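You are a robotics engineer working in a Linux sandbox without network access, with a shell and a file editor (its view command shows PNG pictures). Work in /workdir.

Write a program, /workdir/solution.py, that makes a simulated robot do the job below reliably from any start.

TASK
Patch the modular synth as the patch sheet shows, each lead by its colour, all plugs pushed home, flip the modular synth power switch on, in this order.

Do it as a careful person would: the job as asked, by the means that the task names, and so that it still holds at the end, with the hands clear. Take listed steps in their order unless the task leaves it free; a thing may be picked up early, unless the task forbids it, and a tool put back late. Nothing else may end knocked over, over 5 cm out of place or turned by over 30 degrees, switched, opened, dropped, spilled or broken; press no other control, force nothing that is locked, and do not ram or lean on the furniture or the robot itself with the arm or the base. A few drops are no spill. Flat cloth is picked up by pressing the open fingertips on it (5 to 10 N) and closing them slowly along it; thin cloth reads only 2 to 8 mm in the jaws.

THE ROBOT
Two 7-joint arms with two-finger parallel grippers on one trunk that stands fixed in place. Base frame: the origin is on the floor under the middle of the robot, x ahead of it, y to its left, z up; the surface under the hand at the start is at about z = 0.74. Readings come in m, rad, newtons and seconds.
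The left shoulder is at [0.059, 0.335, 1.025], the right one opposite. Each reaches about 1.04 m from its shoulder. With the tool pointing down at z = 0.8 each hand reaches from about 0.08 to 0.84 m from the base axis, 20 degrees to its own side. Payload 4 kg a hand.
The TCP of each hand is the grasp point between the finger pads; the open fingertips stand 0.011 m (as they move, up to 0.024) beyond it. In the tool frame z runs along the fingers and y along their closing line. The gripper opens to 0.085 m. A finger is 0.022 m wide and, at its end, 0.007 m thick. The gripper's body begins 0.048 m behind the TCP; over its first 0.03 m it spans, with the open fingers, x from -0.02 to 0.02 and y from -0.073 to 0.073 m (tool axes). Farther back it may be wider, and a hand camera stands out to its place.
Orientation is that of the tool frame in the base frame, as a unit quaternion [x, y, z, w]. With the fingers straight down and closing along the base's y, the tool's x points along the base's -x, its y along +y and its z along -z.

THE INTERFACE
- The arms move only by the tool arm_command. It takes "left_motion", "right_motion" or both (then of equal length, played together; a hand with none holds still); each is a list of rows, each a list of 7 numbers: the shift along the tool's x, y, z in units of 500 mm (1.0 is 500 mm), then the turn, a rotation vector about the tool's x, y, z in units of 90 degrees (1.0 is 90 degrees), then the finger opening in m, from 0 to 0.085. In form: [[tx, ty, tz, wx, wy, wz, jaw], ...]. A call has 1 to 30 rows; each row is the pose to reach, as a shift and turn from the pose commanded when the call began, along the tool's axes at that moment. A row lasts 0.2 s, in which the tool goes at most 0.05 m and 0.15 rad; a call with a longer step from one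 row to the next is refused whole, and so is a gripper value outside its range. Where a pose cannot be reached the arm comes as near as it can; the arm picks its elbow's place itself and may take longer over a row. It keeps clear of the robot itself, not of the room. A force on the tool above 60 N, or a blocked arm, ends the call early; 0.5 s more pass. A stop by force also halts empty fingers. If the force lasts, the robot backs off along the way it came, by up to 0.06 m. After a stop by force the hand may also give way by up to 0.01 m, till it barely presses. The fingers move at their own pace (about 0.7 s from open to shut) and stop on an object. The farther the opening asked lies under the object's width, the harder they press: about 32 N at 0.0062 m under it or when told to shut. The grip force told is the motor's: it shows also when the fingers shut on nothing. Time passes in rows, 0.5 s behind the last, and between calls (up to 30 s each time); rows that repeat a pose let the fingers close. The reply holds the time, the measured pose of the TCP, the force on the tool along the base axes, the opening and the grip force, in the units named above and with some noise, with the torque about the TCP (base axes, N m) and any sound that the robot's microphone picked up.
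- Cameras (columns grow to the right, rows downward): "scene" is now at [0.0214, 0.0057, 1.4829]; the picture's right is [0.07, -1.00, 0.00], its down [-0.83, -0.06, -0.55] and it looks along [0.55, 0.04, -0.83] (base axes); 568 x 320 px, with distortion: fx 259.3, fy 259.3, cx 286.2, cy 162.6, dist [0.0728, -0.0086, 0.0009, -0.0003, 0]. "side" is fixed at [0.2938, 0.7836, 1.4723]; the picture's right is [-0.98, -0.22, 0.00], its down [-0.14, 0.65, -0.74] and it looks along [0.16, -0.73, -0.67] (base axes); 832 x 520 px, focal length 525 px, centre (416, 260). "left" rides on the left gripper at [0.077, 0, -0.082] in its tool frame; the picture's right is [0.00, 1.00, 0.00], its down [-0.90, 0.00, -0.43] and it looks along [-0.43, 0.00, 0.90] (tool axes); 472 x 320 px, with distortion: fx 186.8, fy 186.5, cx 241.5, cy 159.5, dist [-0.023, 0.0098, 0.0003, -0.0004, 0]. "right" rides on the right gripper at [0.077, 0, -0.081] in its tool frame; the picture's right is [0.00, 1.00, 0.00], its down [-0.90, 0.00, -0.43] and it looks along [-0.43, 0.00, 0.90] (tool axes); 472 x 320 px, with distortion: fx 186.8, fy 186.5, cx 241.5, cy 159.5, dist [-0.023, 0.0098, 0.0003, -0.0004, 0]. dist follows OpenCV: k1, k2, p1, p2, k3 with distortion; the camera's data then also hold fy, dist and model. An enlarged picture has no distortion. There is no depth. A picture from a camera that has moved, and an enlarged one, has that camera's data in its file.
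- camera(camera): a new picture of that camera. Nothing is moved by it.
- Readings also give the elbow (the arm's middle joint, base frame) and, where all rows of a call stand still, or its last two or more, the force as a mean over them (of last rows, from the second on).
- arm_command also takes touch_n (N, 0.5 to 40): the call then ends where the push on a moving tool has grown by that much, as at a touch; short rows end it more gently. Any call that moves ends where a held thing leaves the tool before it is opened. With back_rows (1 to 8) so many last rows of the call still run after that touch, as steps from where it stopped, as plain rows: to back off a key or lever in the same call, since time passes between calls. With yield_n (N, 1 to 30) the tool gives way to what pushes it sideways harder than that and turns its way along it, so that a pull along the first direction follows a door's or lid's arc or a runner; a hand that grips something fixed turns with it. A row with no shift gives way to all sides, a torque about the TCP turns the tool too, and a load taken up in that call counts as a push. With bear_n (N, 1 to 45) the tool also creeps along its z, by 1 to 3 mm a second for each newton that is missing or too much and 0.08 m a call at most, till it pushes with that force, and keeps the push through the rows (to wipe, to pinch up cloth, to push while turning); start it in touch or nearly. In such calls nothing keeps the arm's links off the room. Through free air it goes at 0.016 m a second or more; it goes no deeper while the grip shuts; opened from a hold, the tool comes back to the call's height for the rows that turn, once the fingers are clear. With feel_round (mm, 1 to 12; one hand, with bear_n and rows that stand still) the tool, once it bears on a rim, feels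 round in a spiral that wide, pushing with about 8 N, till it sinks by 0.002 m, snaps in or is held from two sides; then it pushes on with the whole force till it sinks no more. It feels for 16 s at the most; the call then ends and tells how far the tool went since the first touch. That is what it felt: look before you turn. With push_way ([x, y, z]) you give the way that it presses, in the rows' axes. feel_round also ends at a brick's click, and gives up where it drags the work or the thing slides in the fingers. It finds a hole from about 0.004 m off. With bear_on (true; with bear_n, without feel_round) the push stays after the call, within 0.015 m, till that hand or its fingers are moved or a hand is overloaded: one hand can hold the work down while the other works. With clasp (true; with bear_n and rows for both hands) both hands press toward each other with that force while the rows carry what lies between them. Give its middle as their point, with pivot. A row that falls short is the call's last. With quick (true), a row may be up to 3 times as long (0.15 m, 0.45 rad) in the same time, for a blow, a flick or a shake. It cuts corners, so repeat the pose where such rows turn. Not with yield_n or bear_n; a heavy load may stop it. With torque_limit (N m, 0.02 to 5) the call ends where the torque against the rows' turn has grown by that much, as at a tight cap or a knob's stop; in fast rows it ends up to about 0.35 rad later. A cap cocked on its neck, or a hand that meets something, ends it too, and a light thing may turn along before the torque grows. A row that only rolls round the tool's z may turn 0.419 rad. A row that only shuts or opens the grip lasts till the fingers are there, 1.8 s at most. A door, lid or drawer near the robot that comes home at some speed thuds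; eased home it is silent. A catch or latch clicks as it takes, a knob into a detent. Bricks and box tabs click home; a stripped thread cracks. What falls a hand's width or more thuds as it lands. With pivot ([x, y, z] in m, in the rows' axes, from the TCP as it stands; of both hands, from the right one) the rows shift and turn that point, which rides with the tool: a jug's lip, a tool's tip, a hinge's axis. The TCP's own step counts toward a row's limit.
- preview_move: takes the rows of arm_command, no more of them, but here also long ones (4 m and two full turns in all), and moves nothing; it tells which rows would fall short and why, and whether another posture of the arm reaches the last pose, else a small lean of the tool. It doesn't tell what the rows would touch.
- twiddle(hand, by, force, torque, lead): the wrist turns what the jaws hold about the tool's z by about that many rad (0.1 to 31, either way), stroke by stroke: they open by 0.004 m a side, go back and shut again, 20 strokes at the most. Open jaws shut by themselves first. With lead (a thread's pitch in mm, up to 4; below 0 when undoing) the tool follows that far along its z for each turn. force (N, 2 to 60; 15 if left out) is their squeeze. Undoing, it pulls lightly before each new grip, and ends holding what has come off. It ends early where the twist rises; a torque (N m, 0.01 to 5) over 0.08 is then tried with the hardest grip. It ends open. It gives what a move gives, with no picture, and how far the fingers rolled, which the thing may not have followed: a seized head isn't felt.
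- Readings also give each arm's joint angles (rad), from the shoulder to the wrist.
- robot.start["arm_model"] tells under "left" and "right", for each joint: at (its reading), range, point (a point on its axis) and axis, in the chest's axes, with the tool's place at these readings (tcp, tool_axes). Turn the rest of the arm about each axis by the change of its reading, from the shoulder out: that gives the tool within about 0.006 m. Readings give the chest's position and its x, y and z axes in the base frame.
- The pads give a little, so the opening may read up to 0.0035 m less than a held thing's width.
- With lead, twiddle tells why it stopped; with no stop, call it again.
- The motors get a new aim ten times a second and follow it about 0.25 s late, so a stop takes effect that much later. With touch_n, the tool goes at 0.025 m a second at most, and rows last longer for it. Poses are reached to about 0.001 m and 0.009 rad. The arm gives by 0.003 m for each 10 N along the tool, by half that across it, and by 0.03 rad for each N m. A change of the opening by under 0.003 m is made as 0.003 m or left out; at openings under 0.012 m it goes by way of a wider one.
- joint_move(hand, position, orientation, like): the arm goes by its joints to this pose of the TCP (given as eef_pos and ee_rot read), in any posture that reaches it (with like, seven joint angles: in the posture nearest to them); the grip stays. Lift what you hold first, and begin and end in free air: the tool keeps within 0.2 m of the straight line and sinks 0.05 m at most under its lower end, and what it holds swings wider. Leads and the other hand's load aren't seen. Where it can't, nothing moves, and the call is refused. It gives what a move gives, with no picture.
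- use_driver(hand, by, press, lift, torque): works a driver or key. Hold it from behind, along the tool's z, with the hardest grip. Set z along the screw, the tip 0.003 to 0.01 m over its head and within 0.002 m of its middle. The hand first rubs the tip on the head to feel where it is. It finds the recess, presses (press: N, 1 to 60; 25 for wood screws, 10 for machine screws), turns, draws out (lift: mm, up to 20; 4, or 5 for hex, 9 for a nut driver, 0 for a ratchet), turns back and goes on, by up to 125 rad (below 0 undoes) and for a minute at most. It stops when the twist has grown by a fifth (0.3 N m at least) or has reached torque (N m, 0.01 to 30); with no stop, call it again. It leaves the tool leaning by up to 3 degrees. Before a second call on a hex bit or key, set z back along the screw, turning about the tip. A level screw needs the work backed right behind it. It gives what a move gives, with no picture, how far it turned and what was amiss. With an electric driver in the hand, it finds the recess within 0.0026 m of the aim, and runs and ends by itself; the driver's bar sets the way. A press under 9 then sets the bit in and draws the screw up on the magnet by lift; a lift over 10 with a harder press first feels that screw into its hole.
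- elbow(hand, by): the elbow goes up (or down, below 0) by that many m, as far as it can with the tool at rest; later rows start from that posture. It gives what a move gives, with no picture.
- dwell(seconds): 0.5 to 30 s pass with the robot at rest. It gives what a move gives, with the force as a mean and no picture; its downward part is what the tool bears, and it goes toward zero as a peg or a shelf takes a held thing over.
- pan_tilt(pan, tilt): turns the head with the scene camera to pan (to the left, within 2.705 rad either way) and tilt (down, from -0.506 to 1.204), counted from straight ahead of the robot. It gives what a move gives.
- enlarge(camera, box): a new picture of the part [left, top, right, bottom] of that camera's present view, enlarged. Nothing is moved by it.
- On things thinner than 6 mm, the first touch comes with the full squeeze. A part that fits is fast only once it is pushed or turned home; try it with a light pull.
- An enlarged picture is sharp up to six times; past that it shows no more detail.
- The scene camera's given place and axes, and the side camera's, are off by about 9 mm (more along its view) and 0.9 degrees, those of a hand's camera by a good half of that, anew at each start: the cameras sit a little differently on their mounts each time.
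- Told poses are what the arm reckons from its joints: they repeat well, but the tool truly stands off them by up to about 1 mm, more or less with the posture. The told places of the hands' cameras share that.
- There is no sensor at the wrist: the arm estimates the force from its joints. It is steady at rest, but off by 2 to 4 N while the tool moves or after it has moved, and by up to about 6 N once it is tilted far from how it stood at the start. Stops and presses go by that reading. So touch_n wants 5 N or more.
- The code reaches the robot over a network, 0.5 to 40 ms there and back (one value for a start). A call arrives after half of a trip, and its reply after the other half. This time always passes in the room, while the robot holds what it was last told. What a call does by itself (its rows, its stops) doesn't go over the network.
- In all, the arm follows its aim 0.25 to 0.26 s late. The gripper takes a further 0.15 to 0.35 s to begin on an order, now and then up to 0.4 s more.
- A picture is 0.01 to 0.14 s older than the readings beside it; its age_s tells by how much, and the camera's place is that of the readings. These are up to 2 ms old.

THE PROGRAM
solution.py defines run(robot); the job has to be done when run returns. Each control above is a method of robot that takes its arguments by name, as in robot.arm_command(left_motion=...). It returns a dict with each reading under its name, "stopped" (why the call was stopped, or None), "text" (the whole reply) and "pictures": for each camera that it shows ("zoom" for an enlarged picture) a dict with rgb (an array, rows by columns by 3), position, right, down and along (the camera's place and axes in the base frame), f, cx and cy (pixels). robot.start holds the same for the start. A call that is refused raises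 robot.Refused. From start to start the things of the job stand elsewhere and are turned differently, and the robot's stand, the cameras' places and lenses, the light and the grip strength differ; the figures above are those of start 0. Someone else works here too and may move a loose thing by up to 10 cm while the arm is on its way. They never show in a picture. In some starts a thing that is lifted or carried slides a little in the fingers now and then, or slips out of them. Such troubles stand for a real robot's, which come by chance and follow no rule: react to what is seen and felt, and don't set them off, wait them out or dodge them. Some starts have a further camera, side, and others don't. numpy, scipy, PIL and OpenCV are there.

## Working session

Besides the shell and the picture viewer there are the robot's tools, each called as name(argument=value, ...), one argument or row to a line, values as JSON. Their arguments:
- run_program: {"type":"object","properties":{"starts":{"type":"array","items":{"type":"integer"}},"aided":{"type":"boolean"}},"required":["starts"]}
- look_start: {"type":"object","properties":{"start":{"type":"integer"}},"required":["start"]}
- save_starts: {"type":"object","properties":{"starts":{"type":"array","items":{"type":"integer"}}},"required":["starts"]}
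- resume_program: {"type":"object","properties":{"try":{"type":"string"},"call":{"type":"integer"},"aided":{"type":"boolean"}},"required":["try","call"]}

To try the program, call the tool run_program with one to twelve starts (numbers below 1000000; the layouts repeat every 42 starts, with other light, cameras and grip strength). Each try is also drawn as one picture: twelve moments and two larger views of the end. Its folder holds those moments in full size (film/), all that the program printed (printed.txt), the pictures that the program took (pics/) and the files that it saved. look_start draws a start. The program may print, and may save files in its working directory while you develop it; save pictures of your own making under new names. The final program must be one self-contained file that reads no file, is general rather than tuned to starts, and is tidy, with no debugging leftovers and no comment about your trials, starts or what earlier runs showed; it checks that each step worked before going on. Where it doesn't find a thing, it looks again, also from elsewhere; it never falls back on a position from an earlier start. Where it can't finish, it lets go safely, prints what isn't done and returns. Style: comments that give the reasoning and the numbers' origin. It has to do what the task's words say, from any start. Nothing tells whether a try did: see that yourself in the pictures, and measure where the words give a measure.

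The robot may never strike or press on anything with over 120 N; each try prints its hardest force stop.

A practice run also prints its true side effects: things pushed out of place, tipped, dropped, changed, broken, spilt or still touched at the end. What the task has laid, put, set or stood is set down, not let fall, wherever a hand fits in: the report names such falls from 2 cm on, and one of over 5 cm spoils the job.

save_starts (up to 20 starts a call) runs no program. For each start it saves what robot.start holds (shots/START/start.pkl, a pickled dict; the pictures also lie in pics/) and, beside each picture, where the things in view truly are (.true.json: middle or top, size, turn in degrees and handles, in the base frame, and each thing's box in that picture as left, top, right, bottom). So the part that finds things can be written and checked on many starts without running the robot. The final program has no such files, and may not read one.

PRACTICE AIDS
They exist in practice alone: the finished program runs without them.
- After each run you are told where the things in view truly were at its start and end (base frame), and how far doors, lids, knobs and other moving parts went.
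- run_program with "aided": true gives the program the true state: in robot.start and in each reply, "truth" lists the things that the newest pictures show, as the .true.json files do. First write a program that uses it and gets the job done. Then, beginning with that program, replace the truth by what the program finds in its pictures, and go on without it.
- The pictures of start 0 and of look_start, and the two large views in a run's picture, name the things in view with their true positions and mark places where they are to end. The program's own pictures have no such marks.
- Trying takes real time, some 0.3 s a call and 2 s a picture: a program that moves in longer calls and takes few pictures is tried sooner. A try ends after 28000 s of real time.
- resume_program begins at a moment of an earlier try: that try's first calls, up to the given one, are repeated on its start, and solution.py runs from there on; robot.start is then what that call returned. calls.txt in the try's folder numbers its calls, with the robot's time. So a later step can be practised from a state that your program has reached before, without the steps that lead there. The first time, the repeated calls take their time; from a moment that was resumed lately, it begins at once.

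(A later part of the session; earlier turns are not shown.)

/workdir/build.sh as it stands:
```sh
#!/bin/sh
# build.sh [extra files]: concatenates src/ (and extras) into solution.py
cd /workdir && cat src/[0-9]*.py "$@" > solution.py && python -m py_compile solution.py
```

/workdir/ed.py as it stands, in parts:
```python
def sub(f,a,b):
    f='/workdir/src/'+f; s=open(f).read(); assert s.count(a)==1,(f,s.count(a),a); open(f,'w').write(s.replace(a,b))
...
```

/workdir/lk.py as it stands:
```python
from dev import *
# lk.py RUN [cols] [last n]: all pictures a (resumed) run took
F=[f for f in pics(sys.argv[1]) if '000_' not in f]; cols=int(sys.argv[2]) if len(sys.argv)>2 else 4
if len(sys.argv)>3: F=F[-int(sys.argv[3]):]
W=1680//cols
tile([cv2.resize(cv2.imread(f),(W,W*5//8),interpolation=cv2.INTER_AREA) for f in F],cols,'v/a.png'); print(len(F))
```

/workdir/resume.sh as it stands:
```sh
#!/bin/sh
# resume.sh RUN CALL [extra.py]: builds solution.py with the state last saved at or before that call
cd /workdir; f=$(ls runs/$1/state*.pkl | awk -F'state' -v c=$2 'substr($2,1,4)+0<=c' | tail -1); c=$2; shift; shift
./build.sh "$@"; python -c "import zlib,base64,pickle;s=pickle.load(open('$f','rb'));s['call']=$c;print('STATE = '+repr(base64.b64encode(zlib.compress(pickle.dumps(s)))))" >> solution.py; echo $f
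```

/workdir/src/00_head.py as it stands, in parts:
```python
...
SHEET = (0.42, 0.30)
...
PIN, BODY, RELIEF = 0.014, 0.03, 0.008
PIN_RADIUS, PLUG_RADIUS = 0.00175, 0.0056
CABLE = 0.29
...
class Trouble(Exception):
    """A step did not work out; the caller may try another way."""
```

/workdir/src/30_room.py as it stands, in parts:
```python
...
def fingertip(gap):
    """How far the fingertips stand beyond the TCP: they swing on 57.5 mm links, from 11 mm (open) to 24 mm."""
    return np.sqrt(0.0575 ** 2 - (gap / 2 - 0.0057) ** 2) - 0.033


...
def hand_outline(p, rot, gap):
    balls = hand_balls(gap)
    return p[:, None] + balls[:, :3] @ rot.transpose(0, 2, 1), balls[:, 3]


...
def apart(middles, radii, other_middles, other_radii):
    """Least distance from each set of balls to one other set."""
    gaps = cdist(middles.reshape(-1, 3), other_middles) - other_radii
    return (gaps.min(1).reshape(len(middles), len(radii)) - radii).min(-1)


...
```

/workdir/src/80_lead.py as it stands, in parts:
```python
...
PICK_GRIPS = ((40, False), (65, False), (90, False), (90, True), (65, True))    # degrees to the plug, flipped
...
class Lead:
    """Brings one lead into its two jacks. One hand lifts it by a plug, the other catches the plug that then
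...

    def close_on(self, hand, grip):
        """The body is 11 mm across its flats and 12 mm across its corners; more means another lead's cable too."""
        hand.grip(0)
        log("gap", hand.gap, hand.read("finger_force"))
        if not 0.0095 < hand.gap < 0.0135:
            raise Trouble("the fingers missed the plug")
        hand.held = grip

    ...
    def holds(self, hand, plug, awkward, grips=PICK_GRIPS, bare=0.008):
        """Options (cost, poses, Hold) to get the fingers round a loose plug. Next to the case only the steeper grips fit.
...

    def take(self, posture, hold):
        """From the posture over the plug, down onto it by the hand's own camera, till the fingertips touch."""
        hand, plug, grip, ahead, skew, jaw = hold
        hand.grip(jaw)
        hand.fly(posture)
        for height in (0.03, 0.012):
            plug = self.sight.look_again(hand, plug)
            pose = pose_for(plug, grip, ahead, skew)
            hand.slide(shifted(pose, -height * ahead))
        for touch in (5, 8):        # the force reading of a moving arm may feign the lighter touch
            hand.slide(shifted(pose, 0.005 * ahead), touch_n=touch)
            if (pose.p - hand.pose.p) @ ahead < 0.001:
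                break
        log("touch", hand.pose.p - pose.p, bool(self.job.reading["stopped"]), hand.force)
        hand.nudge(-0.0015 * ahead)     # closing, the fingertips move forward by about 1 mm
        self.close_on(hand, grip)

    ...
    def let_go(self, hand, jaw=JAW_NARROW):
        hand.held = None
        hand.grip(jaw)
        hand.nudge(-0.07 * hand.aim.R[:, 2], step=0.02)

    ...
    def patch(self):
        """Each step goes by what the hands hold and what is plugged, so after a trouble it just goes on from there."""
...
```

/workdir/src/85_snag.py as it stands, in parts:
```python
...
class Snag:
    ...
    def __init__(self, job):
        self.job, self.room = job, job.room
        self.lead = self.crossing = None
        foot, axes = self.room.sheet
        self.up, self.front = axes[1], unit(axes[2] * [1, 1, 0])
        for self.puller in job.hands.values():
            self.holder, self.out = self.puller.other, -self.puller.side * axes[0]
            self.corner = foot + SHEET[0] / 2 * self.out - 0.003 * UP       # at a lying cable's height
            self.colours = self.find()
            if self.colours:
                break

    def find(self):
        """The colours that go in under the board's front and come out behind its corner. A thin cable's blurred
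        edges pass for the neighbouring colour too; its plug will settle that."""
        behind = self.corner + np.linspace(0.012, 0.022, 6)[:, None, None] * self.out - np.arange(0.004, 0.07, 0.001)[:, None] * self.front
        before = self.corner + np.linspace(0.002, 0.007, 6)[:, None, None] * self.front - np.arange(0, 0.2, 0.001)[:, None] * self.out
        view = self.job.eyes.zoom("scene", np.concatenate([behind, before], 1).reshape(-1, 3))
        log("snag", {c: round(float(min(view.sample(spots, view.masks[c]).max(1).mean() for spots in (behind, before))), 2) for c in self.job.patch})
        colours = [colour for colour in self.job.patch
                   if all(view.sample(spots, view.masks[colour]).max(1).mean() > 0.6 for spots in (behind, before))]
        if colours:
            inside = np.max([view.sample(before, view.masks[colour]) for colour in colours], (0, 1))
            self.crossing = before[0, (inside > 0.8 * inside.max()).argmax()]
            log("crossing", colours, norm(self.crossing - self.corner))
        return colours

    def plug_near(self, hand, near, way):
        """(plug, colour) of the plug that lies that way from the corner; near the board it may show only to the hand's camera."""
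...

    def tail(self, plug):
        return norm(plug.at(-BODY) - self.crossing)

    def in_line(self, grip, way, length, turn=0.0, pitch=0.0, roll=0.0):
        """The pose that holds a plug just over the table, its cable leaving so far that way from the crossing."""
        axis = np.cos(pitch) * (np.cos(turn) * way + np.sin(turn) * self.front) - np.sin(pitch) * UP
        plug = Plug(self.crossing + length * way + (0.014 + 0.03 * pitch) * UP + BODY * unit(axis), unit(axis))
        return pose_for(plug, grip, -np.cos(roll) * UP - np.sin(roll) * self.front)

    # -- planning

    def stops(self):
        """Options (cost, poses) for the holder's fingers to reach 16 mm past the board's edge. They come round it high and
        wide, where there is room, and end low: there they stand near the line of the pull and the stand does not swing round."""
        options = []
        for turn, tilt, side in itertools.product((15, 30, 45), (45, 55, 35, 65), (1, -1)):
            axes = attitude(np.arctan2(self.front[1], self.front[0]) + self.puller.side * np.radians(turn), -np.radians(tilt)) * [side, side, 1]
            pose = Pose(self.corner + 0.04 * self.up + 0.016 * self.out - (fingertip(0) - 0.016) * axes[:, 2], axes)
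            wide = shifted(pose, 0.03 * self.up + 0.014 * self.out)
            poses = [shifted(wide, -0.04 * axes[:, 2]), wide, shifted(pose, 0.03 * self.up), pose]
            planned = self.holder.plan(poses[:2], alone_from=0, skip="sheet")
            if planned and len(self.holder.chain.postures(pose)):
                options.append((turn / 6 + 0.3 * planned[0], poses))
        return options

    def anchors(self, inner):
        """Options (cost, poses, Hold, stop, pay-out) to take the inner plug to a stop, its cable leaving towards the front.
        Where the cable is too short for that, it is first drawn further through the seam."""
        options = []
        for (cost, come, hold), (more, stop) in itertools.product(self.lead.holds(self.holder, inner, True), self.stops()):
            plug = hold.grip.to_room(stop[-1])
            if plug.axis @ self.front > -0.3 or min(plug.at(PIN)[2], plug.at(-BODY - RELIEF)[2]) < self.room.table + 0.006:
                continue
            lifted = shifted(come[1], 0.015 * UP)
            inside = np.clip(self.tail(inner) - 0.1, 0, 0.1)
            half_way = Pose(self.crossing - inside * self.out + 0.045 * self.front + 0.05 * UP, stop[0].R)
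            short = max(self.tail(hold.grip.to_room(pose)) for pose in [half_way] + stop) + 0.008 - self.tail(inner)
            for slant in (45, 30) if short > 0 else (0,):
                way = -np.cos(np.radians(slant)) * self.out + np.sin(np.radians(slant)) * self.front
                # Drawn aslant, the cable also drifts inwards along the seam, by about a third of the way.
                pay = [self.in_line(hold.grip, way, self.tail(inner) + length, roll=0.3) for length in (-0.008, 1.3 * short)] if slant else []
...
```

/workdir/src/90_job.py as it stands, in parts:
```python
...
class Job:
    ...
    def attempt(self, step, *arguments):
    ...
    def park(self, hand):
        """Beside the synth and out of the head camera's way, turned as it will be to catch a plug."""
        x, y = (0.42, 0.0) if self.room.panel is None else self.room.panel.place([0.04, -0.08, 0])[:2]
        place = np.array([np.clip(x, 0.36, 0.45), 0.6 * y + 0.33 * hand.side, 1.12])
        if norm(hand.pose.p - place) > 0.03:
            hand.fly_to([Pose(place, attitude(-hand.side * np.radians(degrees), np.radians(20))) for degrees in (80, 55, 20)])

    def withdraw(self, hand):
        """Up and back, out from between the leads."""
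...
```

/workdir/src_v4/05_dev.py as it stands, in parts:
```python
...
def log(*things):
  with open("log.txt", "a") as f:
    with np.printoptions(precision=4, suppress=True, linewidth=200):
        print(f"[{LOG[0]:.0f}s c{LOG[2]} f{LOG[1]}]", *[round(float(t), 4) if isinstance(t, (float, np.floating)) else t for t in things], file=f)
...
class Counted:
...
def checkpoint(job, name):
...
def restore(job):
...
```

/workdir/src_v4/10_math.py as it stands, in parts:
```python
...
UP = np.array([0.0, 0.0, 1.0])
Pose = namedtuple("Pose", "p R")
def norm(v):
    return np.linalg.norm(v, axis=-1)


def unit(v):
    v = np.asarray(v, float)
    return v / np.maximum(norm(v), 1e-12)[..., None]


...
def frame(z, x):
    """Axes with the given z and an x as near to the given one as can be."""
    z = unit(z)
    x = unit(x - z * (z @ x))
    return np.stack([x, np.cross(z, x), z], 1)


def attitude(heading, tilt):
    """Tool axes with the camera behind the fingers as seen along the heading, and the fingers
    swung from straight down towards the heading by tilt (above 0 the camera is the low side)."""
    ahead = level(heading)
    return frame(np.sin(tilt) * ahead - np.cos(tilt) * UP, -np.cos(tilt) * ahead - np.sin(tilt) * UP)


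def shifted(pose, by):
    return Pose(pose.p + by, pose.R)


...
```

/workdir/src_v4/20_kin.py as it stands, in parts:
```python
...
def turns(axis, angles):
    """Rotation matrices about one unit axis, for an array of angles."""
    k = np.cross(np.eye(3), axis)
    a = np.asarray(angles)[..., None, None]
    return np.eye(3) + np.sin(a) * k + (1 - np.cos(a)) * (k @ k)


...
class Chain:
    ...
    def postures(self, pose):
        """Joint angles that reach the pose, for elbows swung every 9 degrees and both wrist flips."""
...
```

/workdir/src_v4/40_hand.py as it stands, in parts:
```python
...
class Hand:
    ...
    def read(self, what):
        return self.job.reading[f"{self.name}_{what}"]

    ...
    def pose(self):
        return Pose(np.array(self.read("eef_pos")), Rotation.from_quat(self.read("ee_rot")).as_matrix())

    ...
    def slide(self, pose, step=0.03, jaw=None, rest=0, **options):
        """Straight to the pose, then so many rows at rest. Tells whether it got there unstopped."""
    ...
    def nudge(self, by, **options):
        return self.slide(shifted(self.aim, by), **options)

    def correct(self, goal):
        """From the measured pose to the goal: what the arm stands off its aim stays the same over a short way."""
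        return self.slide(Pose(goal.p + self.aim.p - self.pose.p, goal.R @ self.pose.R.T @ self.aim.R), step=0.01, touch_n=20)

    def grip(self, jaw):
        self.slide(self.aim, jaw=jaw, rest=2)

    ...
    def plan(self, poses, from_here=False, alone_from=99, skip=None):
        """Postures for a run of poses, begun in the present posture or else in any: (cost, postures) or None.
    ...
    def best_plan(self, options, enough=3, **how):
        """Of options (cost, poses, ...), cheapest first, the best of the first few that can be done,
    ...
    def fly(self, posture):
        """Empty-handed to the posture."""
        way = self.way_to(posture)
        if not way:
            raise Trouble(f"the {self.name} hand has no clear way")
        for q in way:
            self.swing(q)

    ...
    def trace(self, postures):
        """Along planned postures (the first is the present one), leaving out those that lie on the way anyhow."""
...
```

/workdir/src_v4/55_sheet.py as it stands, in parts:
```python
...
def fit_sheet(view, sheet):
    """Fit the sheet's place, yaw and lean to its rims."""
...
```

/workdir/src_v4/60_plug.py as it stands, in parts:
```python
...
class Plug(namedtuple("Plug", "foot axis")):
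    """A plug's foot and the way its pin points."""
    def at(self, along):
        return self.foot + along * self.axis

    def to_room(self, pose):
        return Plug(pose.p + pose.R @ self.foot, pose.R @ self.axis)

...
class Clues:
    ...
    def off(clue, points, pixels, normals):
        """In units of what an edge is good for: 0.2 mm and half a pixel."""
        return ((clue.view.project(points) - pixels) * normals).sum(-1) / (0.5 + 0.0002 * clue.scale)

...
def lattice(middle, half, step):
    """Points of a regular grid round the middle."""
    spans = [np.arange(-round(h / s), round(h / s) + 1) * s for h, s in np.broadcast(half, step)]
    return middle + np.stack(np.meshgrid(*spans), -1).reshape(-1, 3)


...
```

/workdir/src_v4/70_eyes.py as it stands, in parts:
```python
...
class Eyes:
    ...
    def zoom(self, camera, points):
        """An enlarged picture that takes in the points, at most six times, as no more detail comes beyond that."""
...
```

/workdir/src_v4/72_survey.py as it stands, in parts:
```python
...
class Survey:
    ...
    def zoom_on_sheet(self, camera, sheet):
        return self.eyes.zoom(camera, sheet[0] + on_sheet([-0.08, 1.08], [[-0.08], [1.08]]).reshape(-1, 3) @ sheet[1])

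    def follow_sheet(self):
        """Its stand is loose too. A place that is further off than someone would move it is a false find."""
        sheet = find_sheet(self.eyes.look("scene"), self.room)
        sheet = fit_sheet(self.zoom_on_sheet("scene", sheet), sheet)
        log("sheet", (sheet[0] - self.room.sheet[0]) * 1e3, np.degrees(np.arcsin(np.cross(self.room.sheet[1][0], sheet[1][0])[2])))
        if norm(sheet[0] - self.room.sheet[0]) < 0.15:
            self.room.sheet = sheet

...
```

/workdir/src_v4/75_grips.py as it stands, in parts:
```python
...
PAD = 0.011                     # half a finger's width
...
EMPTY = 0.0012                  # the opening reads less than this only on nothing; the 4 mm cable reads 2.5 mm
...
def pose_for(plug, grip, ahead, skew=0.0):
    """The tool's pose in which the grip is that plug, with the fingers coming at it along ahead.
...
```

```bash
cd /workdir && cat src/30_room.py dev.py
```

```text
# ---------------------------------------------------------------- obstacles and routes

class Panel:
    """Where the synth's front panel lies."""

    def __init__(self, origin, yaw):
        self.origin, self.yaw = np.array(origin), yaw
        self.axes = np.array([level(yaw - np.pi / 2), level(yaw), UP])

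    def place(self, uvw):
        return self.origin + np.asarray(uvw) @ self.axes

    def local(self, points):
        return (points - self.origin) @ self.axes.T

    def jack(self, jack):
        column, row = jack
        return self.place([(column - 2) * PITCH, ROWS[row], 0.001])


def box_distance(points, low, high):
    out = np.maximum(np.asarray(low) - points, points - np.asarray(high))
    return norm(np.maximum(out, 0)) + np.minimum(out.max(-1), 0)


def post_distance(points, foot, height, radius):
    rel = points - foot
    rel[..., 2] -= np.clip(rel[..., 2], 0, height - radius)
    return norm(rel) - radius


def fingertip(gap):
    """How far the fingertips stand beyond the TCP: they swing on 57.5 mm links, from 11 mm (open) to 24 mm."""
    return np.sqrt(0.0575 ** 2 - (gap / 2 - 0.0057) ** 2) - 0.033


FINGER_BALLS = 10


def hand_balls(gap):
    """The hand's outline as balls (x, y, z, radius) in tool axes; the first FINGER_BALLS are the fingers."""
    h, tip = gap / 2, fingertip(gap)
    paired = [(x, h + 0.007, tip - back, 0.007) for x in (-0.004, 0.004) for back in (0.007, 0.019)]
    paired += [(0, h + 0.006, tip - 0.033, 0.012), (0, h + 0.022, tip - 0.049, 0.013),
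               (0, 0.038 + 0.58 * h, -0.045 - 0.4 * h, 0.012), (0, 0.053 + 0.15 * h, -0.066 - 0.5 * h, 0.013),
               (0, 0.012 + h / 2, -0.045, 0.02), (0, 0.025, -0.08, 0.024), (0.06, 0.026, -0.152, 0.025)]
    single = [(0, 0, -z, 0.041) for z in (0.125, 0.165, 0.21, 0.26)]
    single += [(-0.043, 0, -0.097, 0.022), (0.083, 0, -0.099, 0.021), (0.055, 0, -0.113, 0.012), (0.06, 0, -0.152, 0.025)]
    return np.array([(x, side * y, z, r) for x, y, z, r in paired for side in (1, -1)] + single)


def hand_outline(p, rot, gap):
    balls = hand_balls(gap)
    return p[:, None] + balls[:, :3] @ rot.transpose(0, 2, 1), balls[:, 3]


def arm_outline(chain, q, gap):
    """Middles and radii of balls round hand, forearm and upper arm, for each row of q."""
    p, rot, joints, _ = chain.forward(q)
    middles, radii = hand_outline(p, rot, gap)
    share = np.linspace(0, 1, 7)[:-1, None]
    links = [joints[:, a, None] * (1 - share) + joints[:, b, None] * share for a, b in ((5, 3), (3, 1))]
    return np.concatenate([middles, *links], 1), np.r_[radii, np.full(12, 0.058)]


class Room:
    """What the arms must keep off."""

    def __init__(self):
        self.panel = None
        self.sheet = None       # (middle of the lower edge, axes: along it, up its face, out of its face)
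        self.plugged = {}       # jack -> colour
        self.dangling = None    # the tip of a plug that hangs from a hand
        self.berth = SHEET_BERTH

    @property
    def table(self):
        return TABLE_Z if self.panel is None else self.panel.origin[2] - PANEL_HEIGHT

    def clearance(self, middles, radii, loops=False, skip=None):
        """Least room round each set of balls. Fingers may come down to the table. With loops, the air
        that leads arch or hang through counts too; skip is what is meant to be touched: a jack's plug or the sheet."""
        room = middles[..., 2] - self.table
        room[:, :FINGER_BALLS] += 0.02
        room = np.minimum(room, post_distance(middles, (0, 0, TABLE_Z), 0.85, 0.07))    # the head's mast
        for side in (-1, 1):                                                            # the arms' pedestals
            room[:, :-9] = np.minimum(room[:, :-9], post_distance(middles[:, :-9], (0.06, 0.33 * side, TABLE_Z), 0.35, 0.065))
        if self.panel is not None:
            local = self.panel.local(middles)
            room = np.min([room, *(box_distance(local, *box) for box in CASE)], 0)
            posts = [((c - 2) * PITCH, KNOB_V, KNOB_HEIGHT + 0.004, KNOB_RADIUS) for c in range(6)]
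            posts += [((c - 2) * PITCH, ROWS[r], 0.042, 0.006) for c, r in self.plugged if (c, r) != skip]
            posts += [(ROCKER[0], ROCKER[1] + v, 0.017, 0.011) for v in (-0.009, 0.009)]
            for u, v, height, radius in posts:
                room = np.minimum(room, post_distance(local, (u, v, 0), height, radius))
            if loops and self.plugged:
                room = np.minimum(room, box_distance(local, (-0.15, -0.08, 0), (0.21, 0.12, 0.16)))
        if loops and self.dangling is not None:
            room = np.minimum(room, post_distance(middles, self.dangling, 0.3, 0.012))
        if self.sheet is not None:
            local = (middles - self.sheet[0]) @ self.sheet[1].T
            stand = box_distance(local, (-SHEET[0] / 2, 0, -0.2), (SHEET[0] / 2, SHEET[1], 0))
            room = np.minimum(room, stand + (0.012 if skip == "sheet" else -self.berth))
        return (room - radii).min(-1)


def apart(middles, radii, other_middles, other_radii):
    """Least distance from each set of balls to one other set."""
    gaps = cdist(middles.reshape(-1, 3), other_middles) - other_radii
    return (gaps.min(1).reshape(len(middles), len(radii)) - radii).min(-1)


def strain(chain, q):
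    """What speaks against a posture: joints near their ends, a low elbow, a straight wrist or shoulder."""
    elbow = chain.forward(q)[2][:, 3, 2]
    return (6 * np.maximum(0, 0.3 - chain.margin(q)) + 5 * np.maximum(0, 1.22 - elbow)
            + 3 * np.maximum(0, 0.45 - q[:, 3]) + 2 * np.maximum(0, 0.25 - abs(q[:, 5])) + 2 * np.maximum(0, 0.2 - abs(q[:, 1])))


def steps_through(poses):
    """The poses with others put in, 6 cm or 0.3 rad apart at most, and where the given ones stand in that list."""
    steps, marks = [poses[0]], [0]
    for a, b in zip(poses, poses[1:]):
        n = int(max(norm(b.p - a.p) / 0.06, norm(turn_of(a.R.T @ b.R)) / 0.3)) + 1
        steps += [between(a, b, k / n) for k in range(1, n + 1)]
        marks.append(len(steps) - 1)
    return steps, marks


def thread(chain, steps, free, first, first_cost=None):
    """Cheapest run of postures through the steps that begins with one of first (dynamic programming).
    free(q, k) tells which postures are clear at step k. Gives (cost, postures), or None."""
    cost = np.zeros(len(first)) if first_cost is None else first_cost
    layers, links = [first], []
    for k, pose in enumerate(steps[1:], 1):
        before, q = layers[-1], chain.postures(pose)
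        if not len(q) or not len(before):
            return None
        q = q[free(q, k)]
        travel = norm(q[None] - before[:, None])
        i, j = np.nonzero(travel < 1.8)
        if not len(i):
            return None
        # Two postures follow one another only if the tool stays on its way half way between them.
        half = between(steps[k - 1], pose, 0.5)
        p, rot = chain.forward((before[i] + q[j]) / 2)[:2]
        keep = (norm(p - half.p) < 0.012) & ((rot * half.R).sum((1, 2)) > 2.99)
        total = np.full(travel.shape, np.inf)
        total[i[keep], j[keep]] = (cost[:, None] + 0.3 * travel + 0.3 * travel ** 2)[i[keep], j[keep]]
        alive = np.isfinite(total.min(0))
        if not alive.any():
            return None
        layers.append(q[alive])
        links.append(total.argmin(0)[alive])
        cost = total.min(0)[alive] + strain(chain, q[alive]) * (1.0 if k == len(steps) - 1 else 0.15)
    if not len(cost):
        return None
    index = [int(cost.argmin())]
    for link in links[::-1]:
        index.append(link[index[-1]])
    return cost.min(), np.array([layer[i] for layer, i in zip(layers, index[::-1])])


import glob,json,pickle,sys,os,time
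for _f in sorted(glob.glob('/workdir/src/[0-9]*.py')): exec(compile(open(_f).read(),_f,'exec'))
from cam import lp
np.set_printoptions(precision=4,suppress=True,linewidth=150)
def pics(run): return sorted(glob.glob(f'/workdir/runs/{run}/pics/*.png'))
def load(run):
    """all views of a run as (name, View); zooms get the camera of the nearest wide view"""
    out=[];last={}
    for f in pics(run):
        n=os.path.basename(f)[:-4]; cam=n.split('_')[1]; p=lp(f)
        if cam=='zoom':
            cam=p.get('camera') or min(last,key=lambda c:np.linalg.norm(np.array(last[c])-p['position']))
        else: last[cam]=p['position']
        out.append((n,View(p,cam,np.zeros(6))))
    return out
def draw(view,pts,col=(0,255,0),img=None,sc=1,r=1):
    img=cv2.resize(view.rgb[...,::-1],None,fx=sc,fy=sc,interpolation=cv2.INTER_CUBIC) if img is None else img
    for p in np.reshape(view.project(pts),(-1,2)):
        if np.all(np.abs(p)<5000): cv2.circle(img,tuple(np.round(((p+.5)*sc-.5)*16).astype(int).tolist()),r*16,col,-1,cv2.LINE_AA,4)
    return img
def tile(ims,cols,out):
    H=max(i.shape[0] for i in ims);W=max(i.shape[1] for i in ims); rows=(len(ims)+cols-1)//cols
    o=np.zeros((rows*H,cols*W,3),np.uint8)
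    for k,i in enumerate(ims): o[k//cols*H:k//cols*H+i.shape[0],k%cols*W:k%cols*W+i.shape[1]]=i
    cv2.imwrite(out,o)
def chains(s=0):
    st=pickle.load(open(f'/workdir/shots/{s}/start.pkl','rb'))
    return {n:Chain(st['arm_model'][n],np.array(st['chest position']),np.array(st['chest axes'])) for n in('left','right')}
def state(run,call=9999):
    f=[f for f in sorted(glob.glob(f'/workdir/runs/{run}/state*.pkl')) if int(os.path.basename(f)[5:9])<=call][-1]
    return pickle.load(open(f,'rb'))
def calls_of(run):
    """call number -> picture file, for camera/enlarge calls"""
    C=[l.split() for l in open(f'/workdir/runs/{run}/calls.txt') if l.split() and l.split()[0].isdigit()]
    C=[int(c[0]) for c in C if c[3] in('camera','enlarge')]
    F=[f for f in pics(run) if not os.path.basename(f).startswith('000_')]
    F.sort(key=lambda f:int(os.path.basename(f).split('_')[0]))
    return dict(zip(C,F)) if len(C)==len(F) else print('mismatch',len(C),len(F))
def vat(run,call,cam):
    st=state(run,call); return View(lp(calls_of(run)[call]),cam,st['mounts'][cam],st['whites'][cam])
def withmask(v,c): return np.hstack([v.rgb[...,::-1],cv2.cvtColor((v.masks[c]*255).astype(np.uint8),cv2.COLOR_GRAY2BGR)])
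log=lambda *a: (lambda o: None)(print(f"[{LOG[0]:.0f}s c0 f0]",*[round(float(t),4) if isinstance(t,(float,np.floating)) else t for t in a]))

import functools
calls_of=functools.lru_cache(None)(calls_of)
CAM={'s':'scene','l':'left','r':'right'}
def vv(run,spec):
    return vat(run,int(spec[:-1]),CAM[spec[-1]])
```

```bash
cd /workdir && cat > x15.py <<'EOF'
def run(robot):
    robot = Counted(robot); job = Job(robot); restore(job)
    L, R = job.hands["left"], job.hands["right"]
    old = job.room.sheet
    def geo(sheet):
        foot, axes = sheet
        return foot - SHEET[0] / 2 * axes[0], -axes[0], unit(axes[2] * [1, 1, 0]), axes[1], axes[2]
    def measure(tag):
        job.eyes.look("scene")
        s = job.room.sheet
        for _ in range(2):
            s = fit_sheet(job.survey.zoom_on_sheet("scene", s), s)
        log(tag, "corner moved", (geo(s)[0] - geo(old)[0]) @ np.array(geo(old)[1:3]).T * 1e3, np.degrees(np.arcsin(np.cross(old[1][0], s[1][0])[2])))
        job.room.sheet = s
        return s
    c0, o0, f0, u0, n0 = geo(old)
    R.nudge(0.014 * o0, step=0.005)
    corner, out, front, up, normal = geo(measure("first"))
    tip = R.pose.p + 0.024 * R.pose.R[:, 2]
    log("tip (out, up, normal)", (tip - corner) @ np.array([out, up, normal]).T, "plug", (R.held.to_room(R.pose).at(-BODY) - corner) @ np.array([out, front, UP]).T)
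    goal = corner + 0.03 * out + 0.022 * up - 0.018 * normal
    R.nudge(goal - tip, step=0.005)
    R.nudge(-0.012 * out, step=0.004)
    log("puller plug", (L.held.to_room(L.pose).at(-BODY) - corner) @ np.array([out, front, UP]).T)
    end = L.held.to_room(L.pose).at(-BODY)
    L.nudge(-((end - corner) @ front + 0.008) * front, step=0.005)
    def look():
        box = lattice(corner + 0.03 * UP, (0.05, 0.05, 0.05), 0.025)
        job.eyes.zoom("left", box); job.eyes.zoom("right", box); job.eyes.zoom("scene", lattice(corner, (0.1, 0.25, 0.02), 0.02))
    job.eyes.look("left"); job.eyes.look("right")
    look()
    l0, r0 = L.force, R.force
    for k in range(14):
        ok = L.nudge(0.01 * out, step=0.004, rest=2)
        B = np.array([out, front, UP]).T
        ends = [h.held.to_room(h.pose).at(-BODY) for h in (L, R)]
        log("forces", k, (L.force - l0) @ B, (R.force - r0) @ B, norm(ends[0] - ends[1]), L.gap, R.gap)
        stop = not ok or (l0 - L.force) @ out > 27
        if k % 4 == 3 or stop:
            look()
        if stop: break
    measure("end")
EOF
./resume.sh 040_start8 77 x15.py
```

```text
runs/040_start8/state0077_held.pkl
```

resume_program(
  try="040_start8",
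  call=77,
)

```text
start 8: the program crashed; ended at 149 s after 22 calls; force stops 0; side effects: ms pink b is still touched; picture: runs/045_start8/film.png
truly, at the start (base frame, m): yellow patch lead middle [0.335, 0.236, 0.743]; yellow plug middle [0.344, 0.409, 0.746], turned -8.0 degrees; yellow plug middle [0.326, 0.062, 0.746], turned -8.0 degrees; blue patch lead middle [0.331, -0.187, 0.743]; blue plug middle [0.329, -0.013, 0.746], turned -4.0 degrees; blue plug middle [0.333, -0.361, 0.746], turned -3.0 degrees; green patch lead middle [0.377, 0.213, 0.743]; green plug middle [0.391, 0.386, 0.746], turned -9.0 degrees; green plug middle [0.363, 0.039, 0.746], turned -8.0 degrees; red patch lead middle [0.389, -0.222, 0.743]; red plug middle [0.381, -0.048, 0.746], turned -1.0 degrees; red plug middle [0.398, -0.396, 0.746], turned -1.0 degrees; purple patch lead middle [0.631, 0.24, 0.743]; purple plug middle [0.625, 0.414, 0.746], turned -1.0 degrees; purple plug middle [0.639, 0.066, 0.746], turned -2.0 degrees; orange patch lead middle [0.687, -0.224, 0.743]
truly, at the end (base frame, m): yellow patch lead middle [0.335, 0.236, 0.743]; yellow plug middle [0.344, 0.409, 0.746], turned -8.0 degrees; yellow plug middle [0.326, 0.062, 0.746], turned -8.0 degrees; blue patch lead middle [0.331, -0.187, 0.743]; blue plug middle [0.329, -0.013, 0.746], turned -4.0 degrees; blue plug middle [0.333, -0.361, 0.746], turned -3.0 degrees; green patch lead middle [0.377, 0.213, 0.743]; green plug middle [0.391, 0.386, 0.746], turned -9.0 degrees; green plug middle [0.363, 0.039, 0.746], turned -8.0 degrees; red patch lead middle [0.389, -0.222, 0.743]; red plug middle [0.381, -0.048, 0.746], turned -1.0 degrees; red plug middle [0.398, -0.396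, 0.746], turned -1.0 degrees; purple patch lead middle [0.631, 0.24, 0.743]; purple plug middle [0.625, 0.414, 0.746], turned -1.0 degrees; purple plug middle [0.639, 0.066, 0.746], turned -2.0 degrees; orange patch lead middle [0.687, -0.224, 0.743]
Traceback (most recent call last):
  File "solution.py", line 2422, in run
    ok = L.nudge(0.01 * out, step=0.004, rest=2)
  File "solution.py", line 472, in nudge
    return self.slide(shifted(self.aim, by), **options)
           ~~~~~~~~~~^^^^^^^^^^^^^^^^^^^^^^^^^^^^^^^^^^
  File "solution.py", line 468, in slide
    self.check_hold()
    ~~~~~~~~~~~~~~~^^
  File "solution.py", line 618, in check_hold
    raise Trouble(f"the plug slipped from the {self.name} hand")
<run_path>.Trouble: the plug slipped from the left hand
```

```bash
cd /workdir && cat runs/045_start8/log.txt; python lk.py 045_start8 3 9
```

```text
[134s c81 f0] first corner moved [  3.7155 -18.5892] -3.1063
[134s c81 f0] tip (out, up, normal) [0.0247 0.0199 0.0007] plug [0.0213 0.0017 0.0147]
[137s c83 f0] puller plug [0.1655 0.0018 0.01  ]
[139s c90 f0] forces 0 [-4.962  -0.6151 -1.3   ] [ 2.0816 -2.1604 -0.8   ] 0.1515 0.0111 0.0111
[141s c91 f0] forces 1 [-7.9874 -0.5306  0.    ] [ 6.5717 -2.5832 -1.    ] 0.1538 0.0117 0.0111
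[142s c92 f0] forces 2 [-11.3916  -0.2835  -2.4   ] [ 9.221  -3.1134 -0.9   ] 0.1565 0.012 0.0111
[144s c93 f0] forces 3 [-13.7363  -1.6261  -1.2   ] [12.3074 -2.1947 -0.5   ] 0.1598 0.0129 0.0111
[146s c97 f0] forces 4 [-14.2938  -1.941   -0.3   ] [12.1231 -1.4558 -0.7   ] 0.1691 0.0129 0.0111
[147s c98 f0] forces 5 [-15.2838  -1.173   -0.7   ] [14.2761 -1.2977 -0.1   ] 0.1756 0.0129 0.0111
[149s c99 f0] STOPPED stopped in row 5 (left hand): the held thing left the tool; the commanded pose is now the measured one
9
```

View /workdir/v/a.png

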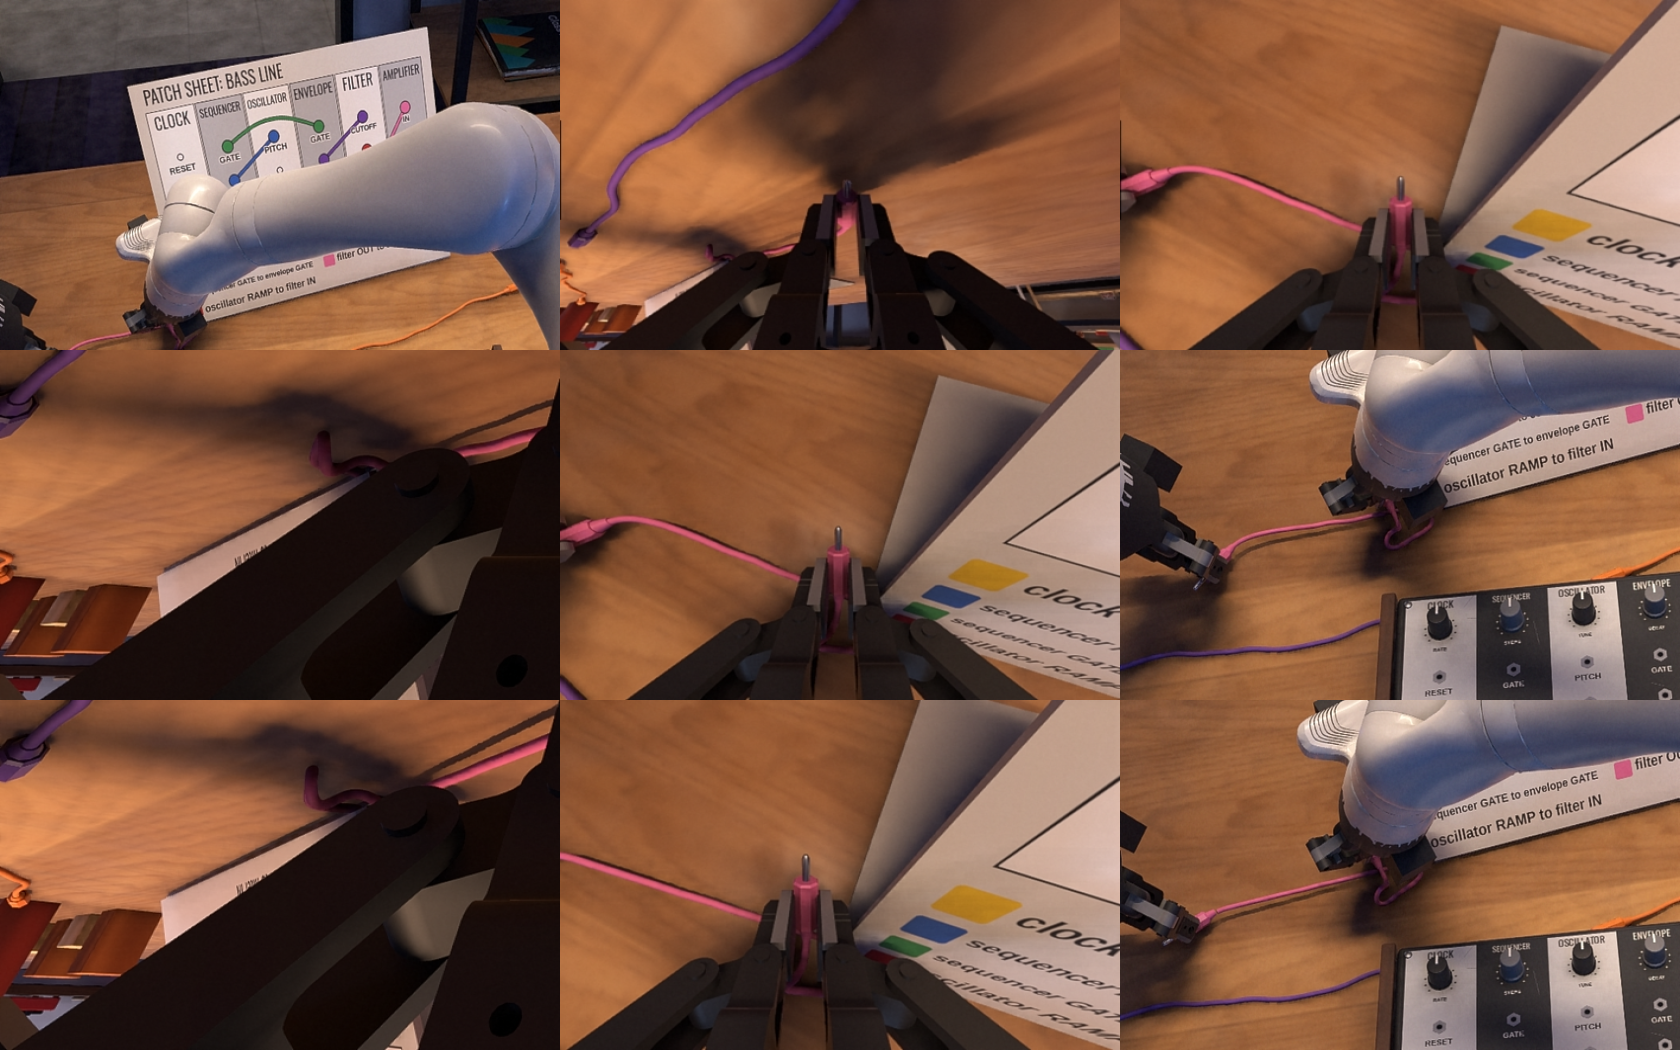

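```bash
cd /workdir && cp -r src src_v5 && python - <<'EOF'
from ed import *
sub('80_lead.py','''    def close_on(self, hand, grip):
        """The body is 11 mm across its flats and 12 mm across its corners; more means another lead's cable too."""
        hand.grip(0)
        log("gap", hand.gap, hand.read("finger_force"))
        if not 0.0095 < hand.gap < 0.0135:''','''    def close_on(self, hand, grip, least=0.0095):
        """The body is 11 mm across its flats and 12 mm across its corners; more means another lead's cable too."""
        hand.grip(0)
        log("gap", hand.gap, hand.read("finger_force"))
        if not least < hand.gap < 0.0135:''')
sub('80_lead.py','def take(self, posture, hold):','def take(self, posture, hold, least=0.0095):')
sub('80_lead.py','''about 1 mm
        self.close_on(hand, grip)''','''about 1 mm
        self.close_on(hand, grip, least)''')
s=open('src/85_snag.py').read()
a=s.index('    def tail(self, plug):')
new='''    def tail(self, plug):
        """The cable it takes from the crossing to a plug; it leaves the plug straight for a finger's width."""
        return norm(plug.at(-BODY - 2 * PAD) - self.crossing) + 2 * PAD

    def in_line(self, grip, way, length, pitch=0.0, roll=0.0):
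        """The pose that holds a plug just over the table, so much cable that way from the crossing."""
        axis = np.cos(pitch) * way - np.sin(pitch) * UP
        plug = Plug(self.crossing + length * way + (0.012 + 0.03 * pitch) * UP + BODY * axis, axis)
        return pose_for(plug, grip, -np.cos(roll) * UP - np.sin(roll) * self.front)

    def grips(self, hand, plug, on_body=False):
        """Shut on the cable, the pads bear on the plug's shoulder; from the body itself they slide off at 24 N."""
        return self.lead.holds(hand, plug, True, PICK_GRIPS + ((115, False), (115, True)), 0.002 if on_body else BODY + 0.001)

    # -- planning

    def stops(self):
        """Options (cost, poses) for the holder's fingers to reach 20 mm past the board's edge. They come round it high and
        wide, where there is room, and end low: there they stand near the line of the pull and the stand does not swing round."""
        options = []
        for turn, tilt, side in itertools.product((0, 15, 30, 45), (45, 55, 35, 65), (1, -1)):
            axes = attitude(np.arctan2(self.front[1], self.front[0]) + self.puller.side * np.radians(turn), -np.radians(tilt)) * [side, side, 1]
            pose = Pose(self.corner + 0.036 * self.up + 0.015 * self.out - (fingertip(0) - 0.02) * axes[:, 2], axes)
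            wide = shifted(pose, 0.02 * self.up + 0.012 * self.out)
            poses = [shifted(wide, -0.04 * axes[:, 2]), wide, shifted(pose, 0.02 * self.up), pose]
            planned = self.holder.plan(poses[:2], alone_from=0, skip="sheet")
            if planned and len(self.holder.chain.postures(pose)):
                options.append((turn / 6 + 0.3 * planned[0], poses))
        return options

    def anchors(self, inner):
        """Options (cost, poses, Hold, stop, cable lacking) to take the inner plug to a stop, its cable leaving towards the front."""
        options = []
        for (cost, come, hold), (more, stop) in itertools.product(self.grips(self.holder, inner), self.stops()):
            plug = hold.grip.to_room(stop[-1])
            if plug.axis @ self.front < -0.3 and plug.at(PIN)[2] > self.room.table + 0.006:
                inside = np.clip(self.tail(inner) - 0.12, 0, 0.1)
                stop = [Pose(self.crossing - inside * self.out + 0.04 * self.front + 0.05 * UP, stop[0].R)] + stop
                lacking = max(self.tail(hold.grip.to_room(pose)) for pose in stop) + 0.005 - self.tail(inner)
                options.append((cost + more, come + [shifted(come[1], 0.012 * UP)] + stop[:3], hold, stop, lacking))
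        return options

    def pulls(self, outer, stop):
        """Options (cost, poses, Hold) to swing the outer plug into the line of the seam, and draw it till the cable is straight."""
        holder = hand_outline(np.array([pose.p for pose in stop]), np.array([pose.R for pose in stop]), 0.003)
        lengths = (self.tail(outer) - np.clip(self.tail(outer) / 12, 0.004, 0.015), norm(self.crossing - self.corner) + CABLE + 0.015)
        options = []
        for on_body in (False, True):
            for (cost, come, hold), pitch, roll in itertools.product(self.grips(self.puller, outer, on_body), (0, 0.3, 0.6, 0.9), (0, 0.3, 0.6)):
                poses = [self.in_line(hold.grip, self.way, length, pitch, roll) for length in lengths]
                middles, radii = hand_outline(poses[0].p[None], poses[0].R[None], 2 * PLUG_RADIUS)
                room = apart(*holder, middles[0], radii).min()
                if room > -0.002 and all(len(self.puller.chain.postures(pose)) for pose in poses):
                    options.append((cost + 5 * on_body + 4 * pitch + 2 * roll + 200 * max(0, 0.025 - room),
                                    come + [shifted(come[1], 0.012 * UP)] + poses, hold))
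        return options

    # -- doing it

    def haul(self, hand, way, far_enough):
        """In steps of 12 mm and with 33 N at most, then take the load off. Tells whether it got far enough."""
        unloaded = hand.force
        for _ in range(35):
            moved = hand.nudge(0.012 * way, step=0.004, rest=2)
            done = far_enough()
            log("pull", round((unloaded - hand.force) @ way, 1), hand.gap, hand.other.force @ np.array([self.out, self.front, UP]).T, done)
            if done or not moved or (unloaded - hand.force) @ way > 33:
                break
        self.job.eyes.zoom("scene", lattice(self.corner, (0.1, 0.25, 0.02), 0.02))  #DEV
        self.job.eyes.look(hand.other.name)  #DEV
        hand.nudge(-0.0015 * max((unloaded - hand.force) @ way, 0) * way)      # the two arms give 1.5 mm a newton
        return done

    def set_down(self, hand, plug):
        options = []
        for roll in (0, 0.3, -0.3):
            pose = pose_for(Plug(np.r_[plug.foot[:2], self.room.table + PLUG_RADIUS + 0.002], plug.axis), hand.held, turns(plug.axis, roll) @ -UP)
            options.append((abs(roll), [shifted(pose, 0.02 * UP), pose]))
        planned = hand.best_plan(options, 1, from_here=True, skip="sheet")
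        if planned:
            hand.trace(planned[1])
        self.lead.let_go(hand)
        self.job.withdraw(hand)
        self.job.park(hand)

    def pay_out(self, inner, length):
        """The puller pinches the board by its edge, 20 mm deep, while the holder draws more cable through to the front."""
        hand, holder, options = self.puller, self.holder, []
        for slant, (cost, come, hold) in itertools.product(np.radians((45, 30)), self.grips(holder, inner)):
            way = np.sin(slant) * self.front - np.cos(slant) * self.out
            poses = [self.in_line(hold.grip, way, self.tail(inner) + more, roll=0.3) for more in (-0.008, length)]
            options.append((cost - 4 * slant, come + [shifted(come[1], 0.012 * UP)] + poses, hold, way))
        draw, options = holder.best_plan(options, alone_from=0, skip="sheet"), []
        if not draw:
            raise Trouble("the lead under the stand cannot be reached")
        _, poses, hold, way = draw[2]
        log("pay", length, draw[0], *hold[2:], way)
        self.lead.take(draw[1][0], hold, EMPTY)
        holder.nudge(0.012 * UP)
        holder.slide(poses[3], step=0.01)
        for tilt, side in itertools.product(np.radians((35, 50, 20)), (1, -1)):
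            ahead = -np.cos(tilt) * self.out - np.sin(tilt) * self.up
            axes = frame(ahead, side * np.cross(self.room.sheet[1][2], ahead))
            pose = Pose(self.corner + 0.045 * self.up - 0.02 * self.out - fingertip(0) * ahead, axes)
            options.append((len(options) / 4, [shifted(pose, -0.1 * ahead), shifted(pose, -0.05 * ahead)], pose))
        planned = hand.best_plan(options, skip="sheet")
        if not planned:
            raise Trouble("the stand cannot be held")
        _, postures, (_, come, pose) = planned
        hand.fly(postures[0])
        hand.grip(0.036)
        hand.slide(pose, step=0.015)
        hand.grip(0)
        log("pinch", hand.gap, hand.force, pose.R[:, 2])
        if hand.gap > EMPTY:
            self.haul(holder, way, lambda: (holder.pose.p - poses[4].p - hand.pose.p + pose.p) @ way > 0)
        hand.grip(0.036)
        hand.slide(come[0])
        self.job.withdraw(hand)
        self.job.park(hand)
        self.set_down(holder, Plug(holder.held.to_room(holder.pose).foot - 0.005 * way, way))

    def free(self):
        puller, holder = self.puller, self.holder
        self.room.berth = 0
        outer, colour = self.plug_near(puller, self.corner + 0.08 * self.out, 1)
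        self.colours, self.lead = [colour], Lead(self.job, colour, self.job.patch[colour])
        inner = self.plug_near(holder, self.crossing - 0.13 * self.out + 0.04 * self.front, -1)[0]
        log("plugs", colour, self.tail(outer), self.tail(inner))
        anchors = self.anchors(inner)
        for _ in range(6):
            anchor = holder.best_plan(anchors, alone_from=0, skip="sheet")
            pull = anchor and puller.best_plan(self.pulls(outer, anchor[2][3]), alone_from=0)
            if pull or not anchor:
                break
            anchors = [option for option in anchors if option[3][-1] is not anchor[2][3][-1]]
        if not pull:
            raise Trouble("the lead under the stand cannot be reached")
        _, poses, hold, stop, lacking = anchor[2]
        log("anchor", anchor[0], *hold[2:], stop[-1].R[:, 2], hold.grip.to_room(stop[-1]), lacking)
        log("draw", pull[0], *pull[2][2][2:], pull[2][1][3].R[:, 2], pull[2][2].grip.to_room(pull[2][1][3]).axis)
        if lacking > 0:
            return self.pay_out(inner, lacking + 0.015)
        self.lead.take(pull[1][0], pull[2][2], EMPTY)
        puller.nudge(0.012 * UP)
        puller.slide(pull[2][1][3], step=0.01)
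        self.job.survey.follow_sheet()
        moved = self.room.sheet[0] - puller.side * SHEET[0] / 2 * self.room.sheet[1][0] - 0.003 * UP - self.corner
        log("moved", moved @ np.array([self.out, self.front]).T * 1e3)
        stop = [shifted(pose, moved) for pose in stop]
        planned = holder.plan(poses[:2])
        if not planned:
            raise Trouble("the stand cannot be stopped")
        self.lead.take(anchor[1][0], hold, EMPTY)
        holder.nudge(0.012 * UP)
        planned = holder.plan(stop[:3], from_here=True, skip="sheet", alone_from=0)
        if not planned:
            raise Trouble("the stand cannot be stopped")
        holder.trace(planned[1])
        for pose in stop[3:]:
            holder.correct(pose)
        checkpoint(self.job, "held")  #DEV
        self.job.eyes.zoom("scene", lattice(self.corner, (0.1, 0.25, 0.02), 0.02))  #DEV
        self.job.eyes.look(holder.name)  #DEV

        def straight():
            ends = [hand.held.to_room(hand.pose).at(-BODY - 2 * PAD) for hand in (puller, holder)]
            log("span", norm(ends[0] - ends[1]) + 4 * PAD)
            return norm(ends[0] - ends[1]) + 4 * PAD > CABLE - 0.003

        freed = self.haul(puller, self.way, straight)
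        puller.nudge(-0.08 * self.way)
        for pose in stop[3:0:-1]:
            holder.slide(pose, step=0.015)
        # A lead that is still caught must stay within the cable's reach of the corner.
        self.set_down(puller, Plug(self.corner + 0.14 * self.out + (0.04 if freed else -0.03) * self.front, self.way))
        holder.slide(stop[0], step=0.015)
        self.set_down(holder, inner if freed else Plug(self.corner + 0.035 * self.front + BODY * inner.axis, inner.axis))
        self.job.eyes.zoom("scene", lattice(self.corner, (0.1, 0.25, 0.02), 0.02))  #DEV
'''
s=s[:a]+new
s=s.replace('''            self.colours = self.find()
''','''            self.way = unit(self.out - 0.04 * self.front)                   # of the pull: just clear of the seam
            self.colours = self.find()
''').replace('np.arange(0.004, 0.07, 0.001)','np.arange(0.004, 0.1, 0.001)')
open('src/85_snag.py','w').write(s)
EOF
cat t53.py n0.py sg.py; ./resume.sh 040_start8 38 n0.py; grep -n "restore(self)" -A8 src/90_job.py
```

```text
from fake import *
import re,glob
from t51 import D
Snag.find=lambda s:['pink']
G=Snag.free.__globals__
def setup(s):
    d,tail,ang=D[s]
    l=[l for l in open(f'runs/024_start{s}/log.txt')]
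    N=lambda t:[float(x) for x in re.findall(r'-?\d+\.\d*(?:e[-+]?\d+)?',t)]
    c=N([x for x in l if 'corner' in x][0]); corner=np.array(c[:3]); along=np.array(c[3:6]); p=N([x for x in l if 'calibrated' in x][0])
    F=Fake(s); j=Job(F); j.room.panel=Panel(p[:3],p[3]); yaw=np.arctan2(along[0],-along[1])
    foot=corner+.2085*along+.009*level(yaw); foot[2]=j.room.table+.005; j.room.sheet=(foot,sheet_axes(yaw))
    if s in (3,8,38): j.room.sheet=pickle.load(open(glob.glob(f'runs/035_start{s}/state*prepared.pkl')[0],'rb'))['sheet']
    j.clear_hands(); j.patch={'pink':[(4,2),(5,0)]}
    S=Snag(j); S.crossing=S.corner-d*S.out
    ax=-np.cos(np.radians(ang))*S.out+np.sin(np.radians(ang))*S.front
    P={-1:Plug(S.crossing+(tail+BODY)*ax+.0036*UP,ax),1:Plug(S.crossing-(.29-tail+BODY)*ax+.0036*UP,-ax)}
    O={3:([0.8681,0.2683,0.7452],[0.3454,0.9385,0]),38:([0.727,0.3831,.746],[0.1022,0.9948,0]),8:([0.7853,0.2993,.745],[0.19,0.9818,0])}
    if s in O: P[1]=Plug(*map(np.array,O[s]))
    j.room.berth=0
    S.plug_near=lambda h,n,w:(P[w],'pink')
    return F,j,S
def take(self,posture,hold):
    hand=hold.hand; hand.fly(posture); hand.slide(pose_for(hold.plug,hold.grip,hold.ahead,hold.skew)); hand.grip(.011); hand.held=hold.grip
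Lead.take=take
Hand.check_hold=lambda s:None
G['EMPTY']=-1
G['log']=lambda *a:print(*[np.round(x,3) if isinstance(x,(float,np.ndarray)) else (np.round(x.foot,3),np.round(x.axis,2)) if isinstance(x,Plug) else x for x in a]) if a[0] in('anchor','draw','TROUBLE','pinch') else None
G['checkpoint']=lambda *a:None
Eyes.zoom=lambda *a:None
import time
for s in map(int,sys.argv[1:] if __name__=="__main__" else []):
    F,j,S=setup(s); print('==',s); t=time.time()
    print(j.attempt(S.free),time.time()-t)
N_LEADS = 0
import sys,re
# sg.py RUN : condensed snag log
out=''
for l in open(f'runs/{sys.argv[1]}/log.txt').read().split('\n'):
    w=l.split()
    if len(w)<4: continue
    k=w[3]; rest=l.split(']',1)[1].strip()
    if k=='pull': out+=f' {w[4]}'+('!' if 'True' in l else '')
    elif k=='span': out+=f' s{float(w[4])*1e3:.0f}:'
    elif k in('crossing','plugs','TROUBLE','sheet','gap','pinch','STOPPED','anchor','draw') or k=='=====': out+=f'\n{w[1]} '+re.sub(r'\s+',' ',re.sub(r'Plug\(.*?\)\)','',rest))[:110]
print(sys.argv[1]+out)
runs/040_start8/state0038_prepared.pkl
163:        if not restore(self):  #DEV
164-          if not any(self.attempt(self.prepare) for _ in range(3)):
165-            return
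166-          checkpoint(self, "prepared")  #DEV
167-          self.attempt(self.free_leads)
168-          if not N_LEADS: return  #DEV
169-        for _ in range(3):
170-            for colour in self.unpatched():
171-                log("=====", colour)
```

```bash
cd /workdir && cat > x16.py <<'EOF'
def run(robot):
    robot = Counted(robot); job = Job(robot); restore(job)
    log("free", job.attempt(job.free_leads))
EOF
sed -i "s/'anchor','draw')/'anchor','draw','pay','moved','free')/" sg.py
./resume.sh 040_start8 38 x16.py
```

```text
runs/040_start8/state0038_prepared.pkl
```

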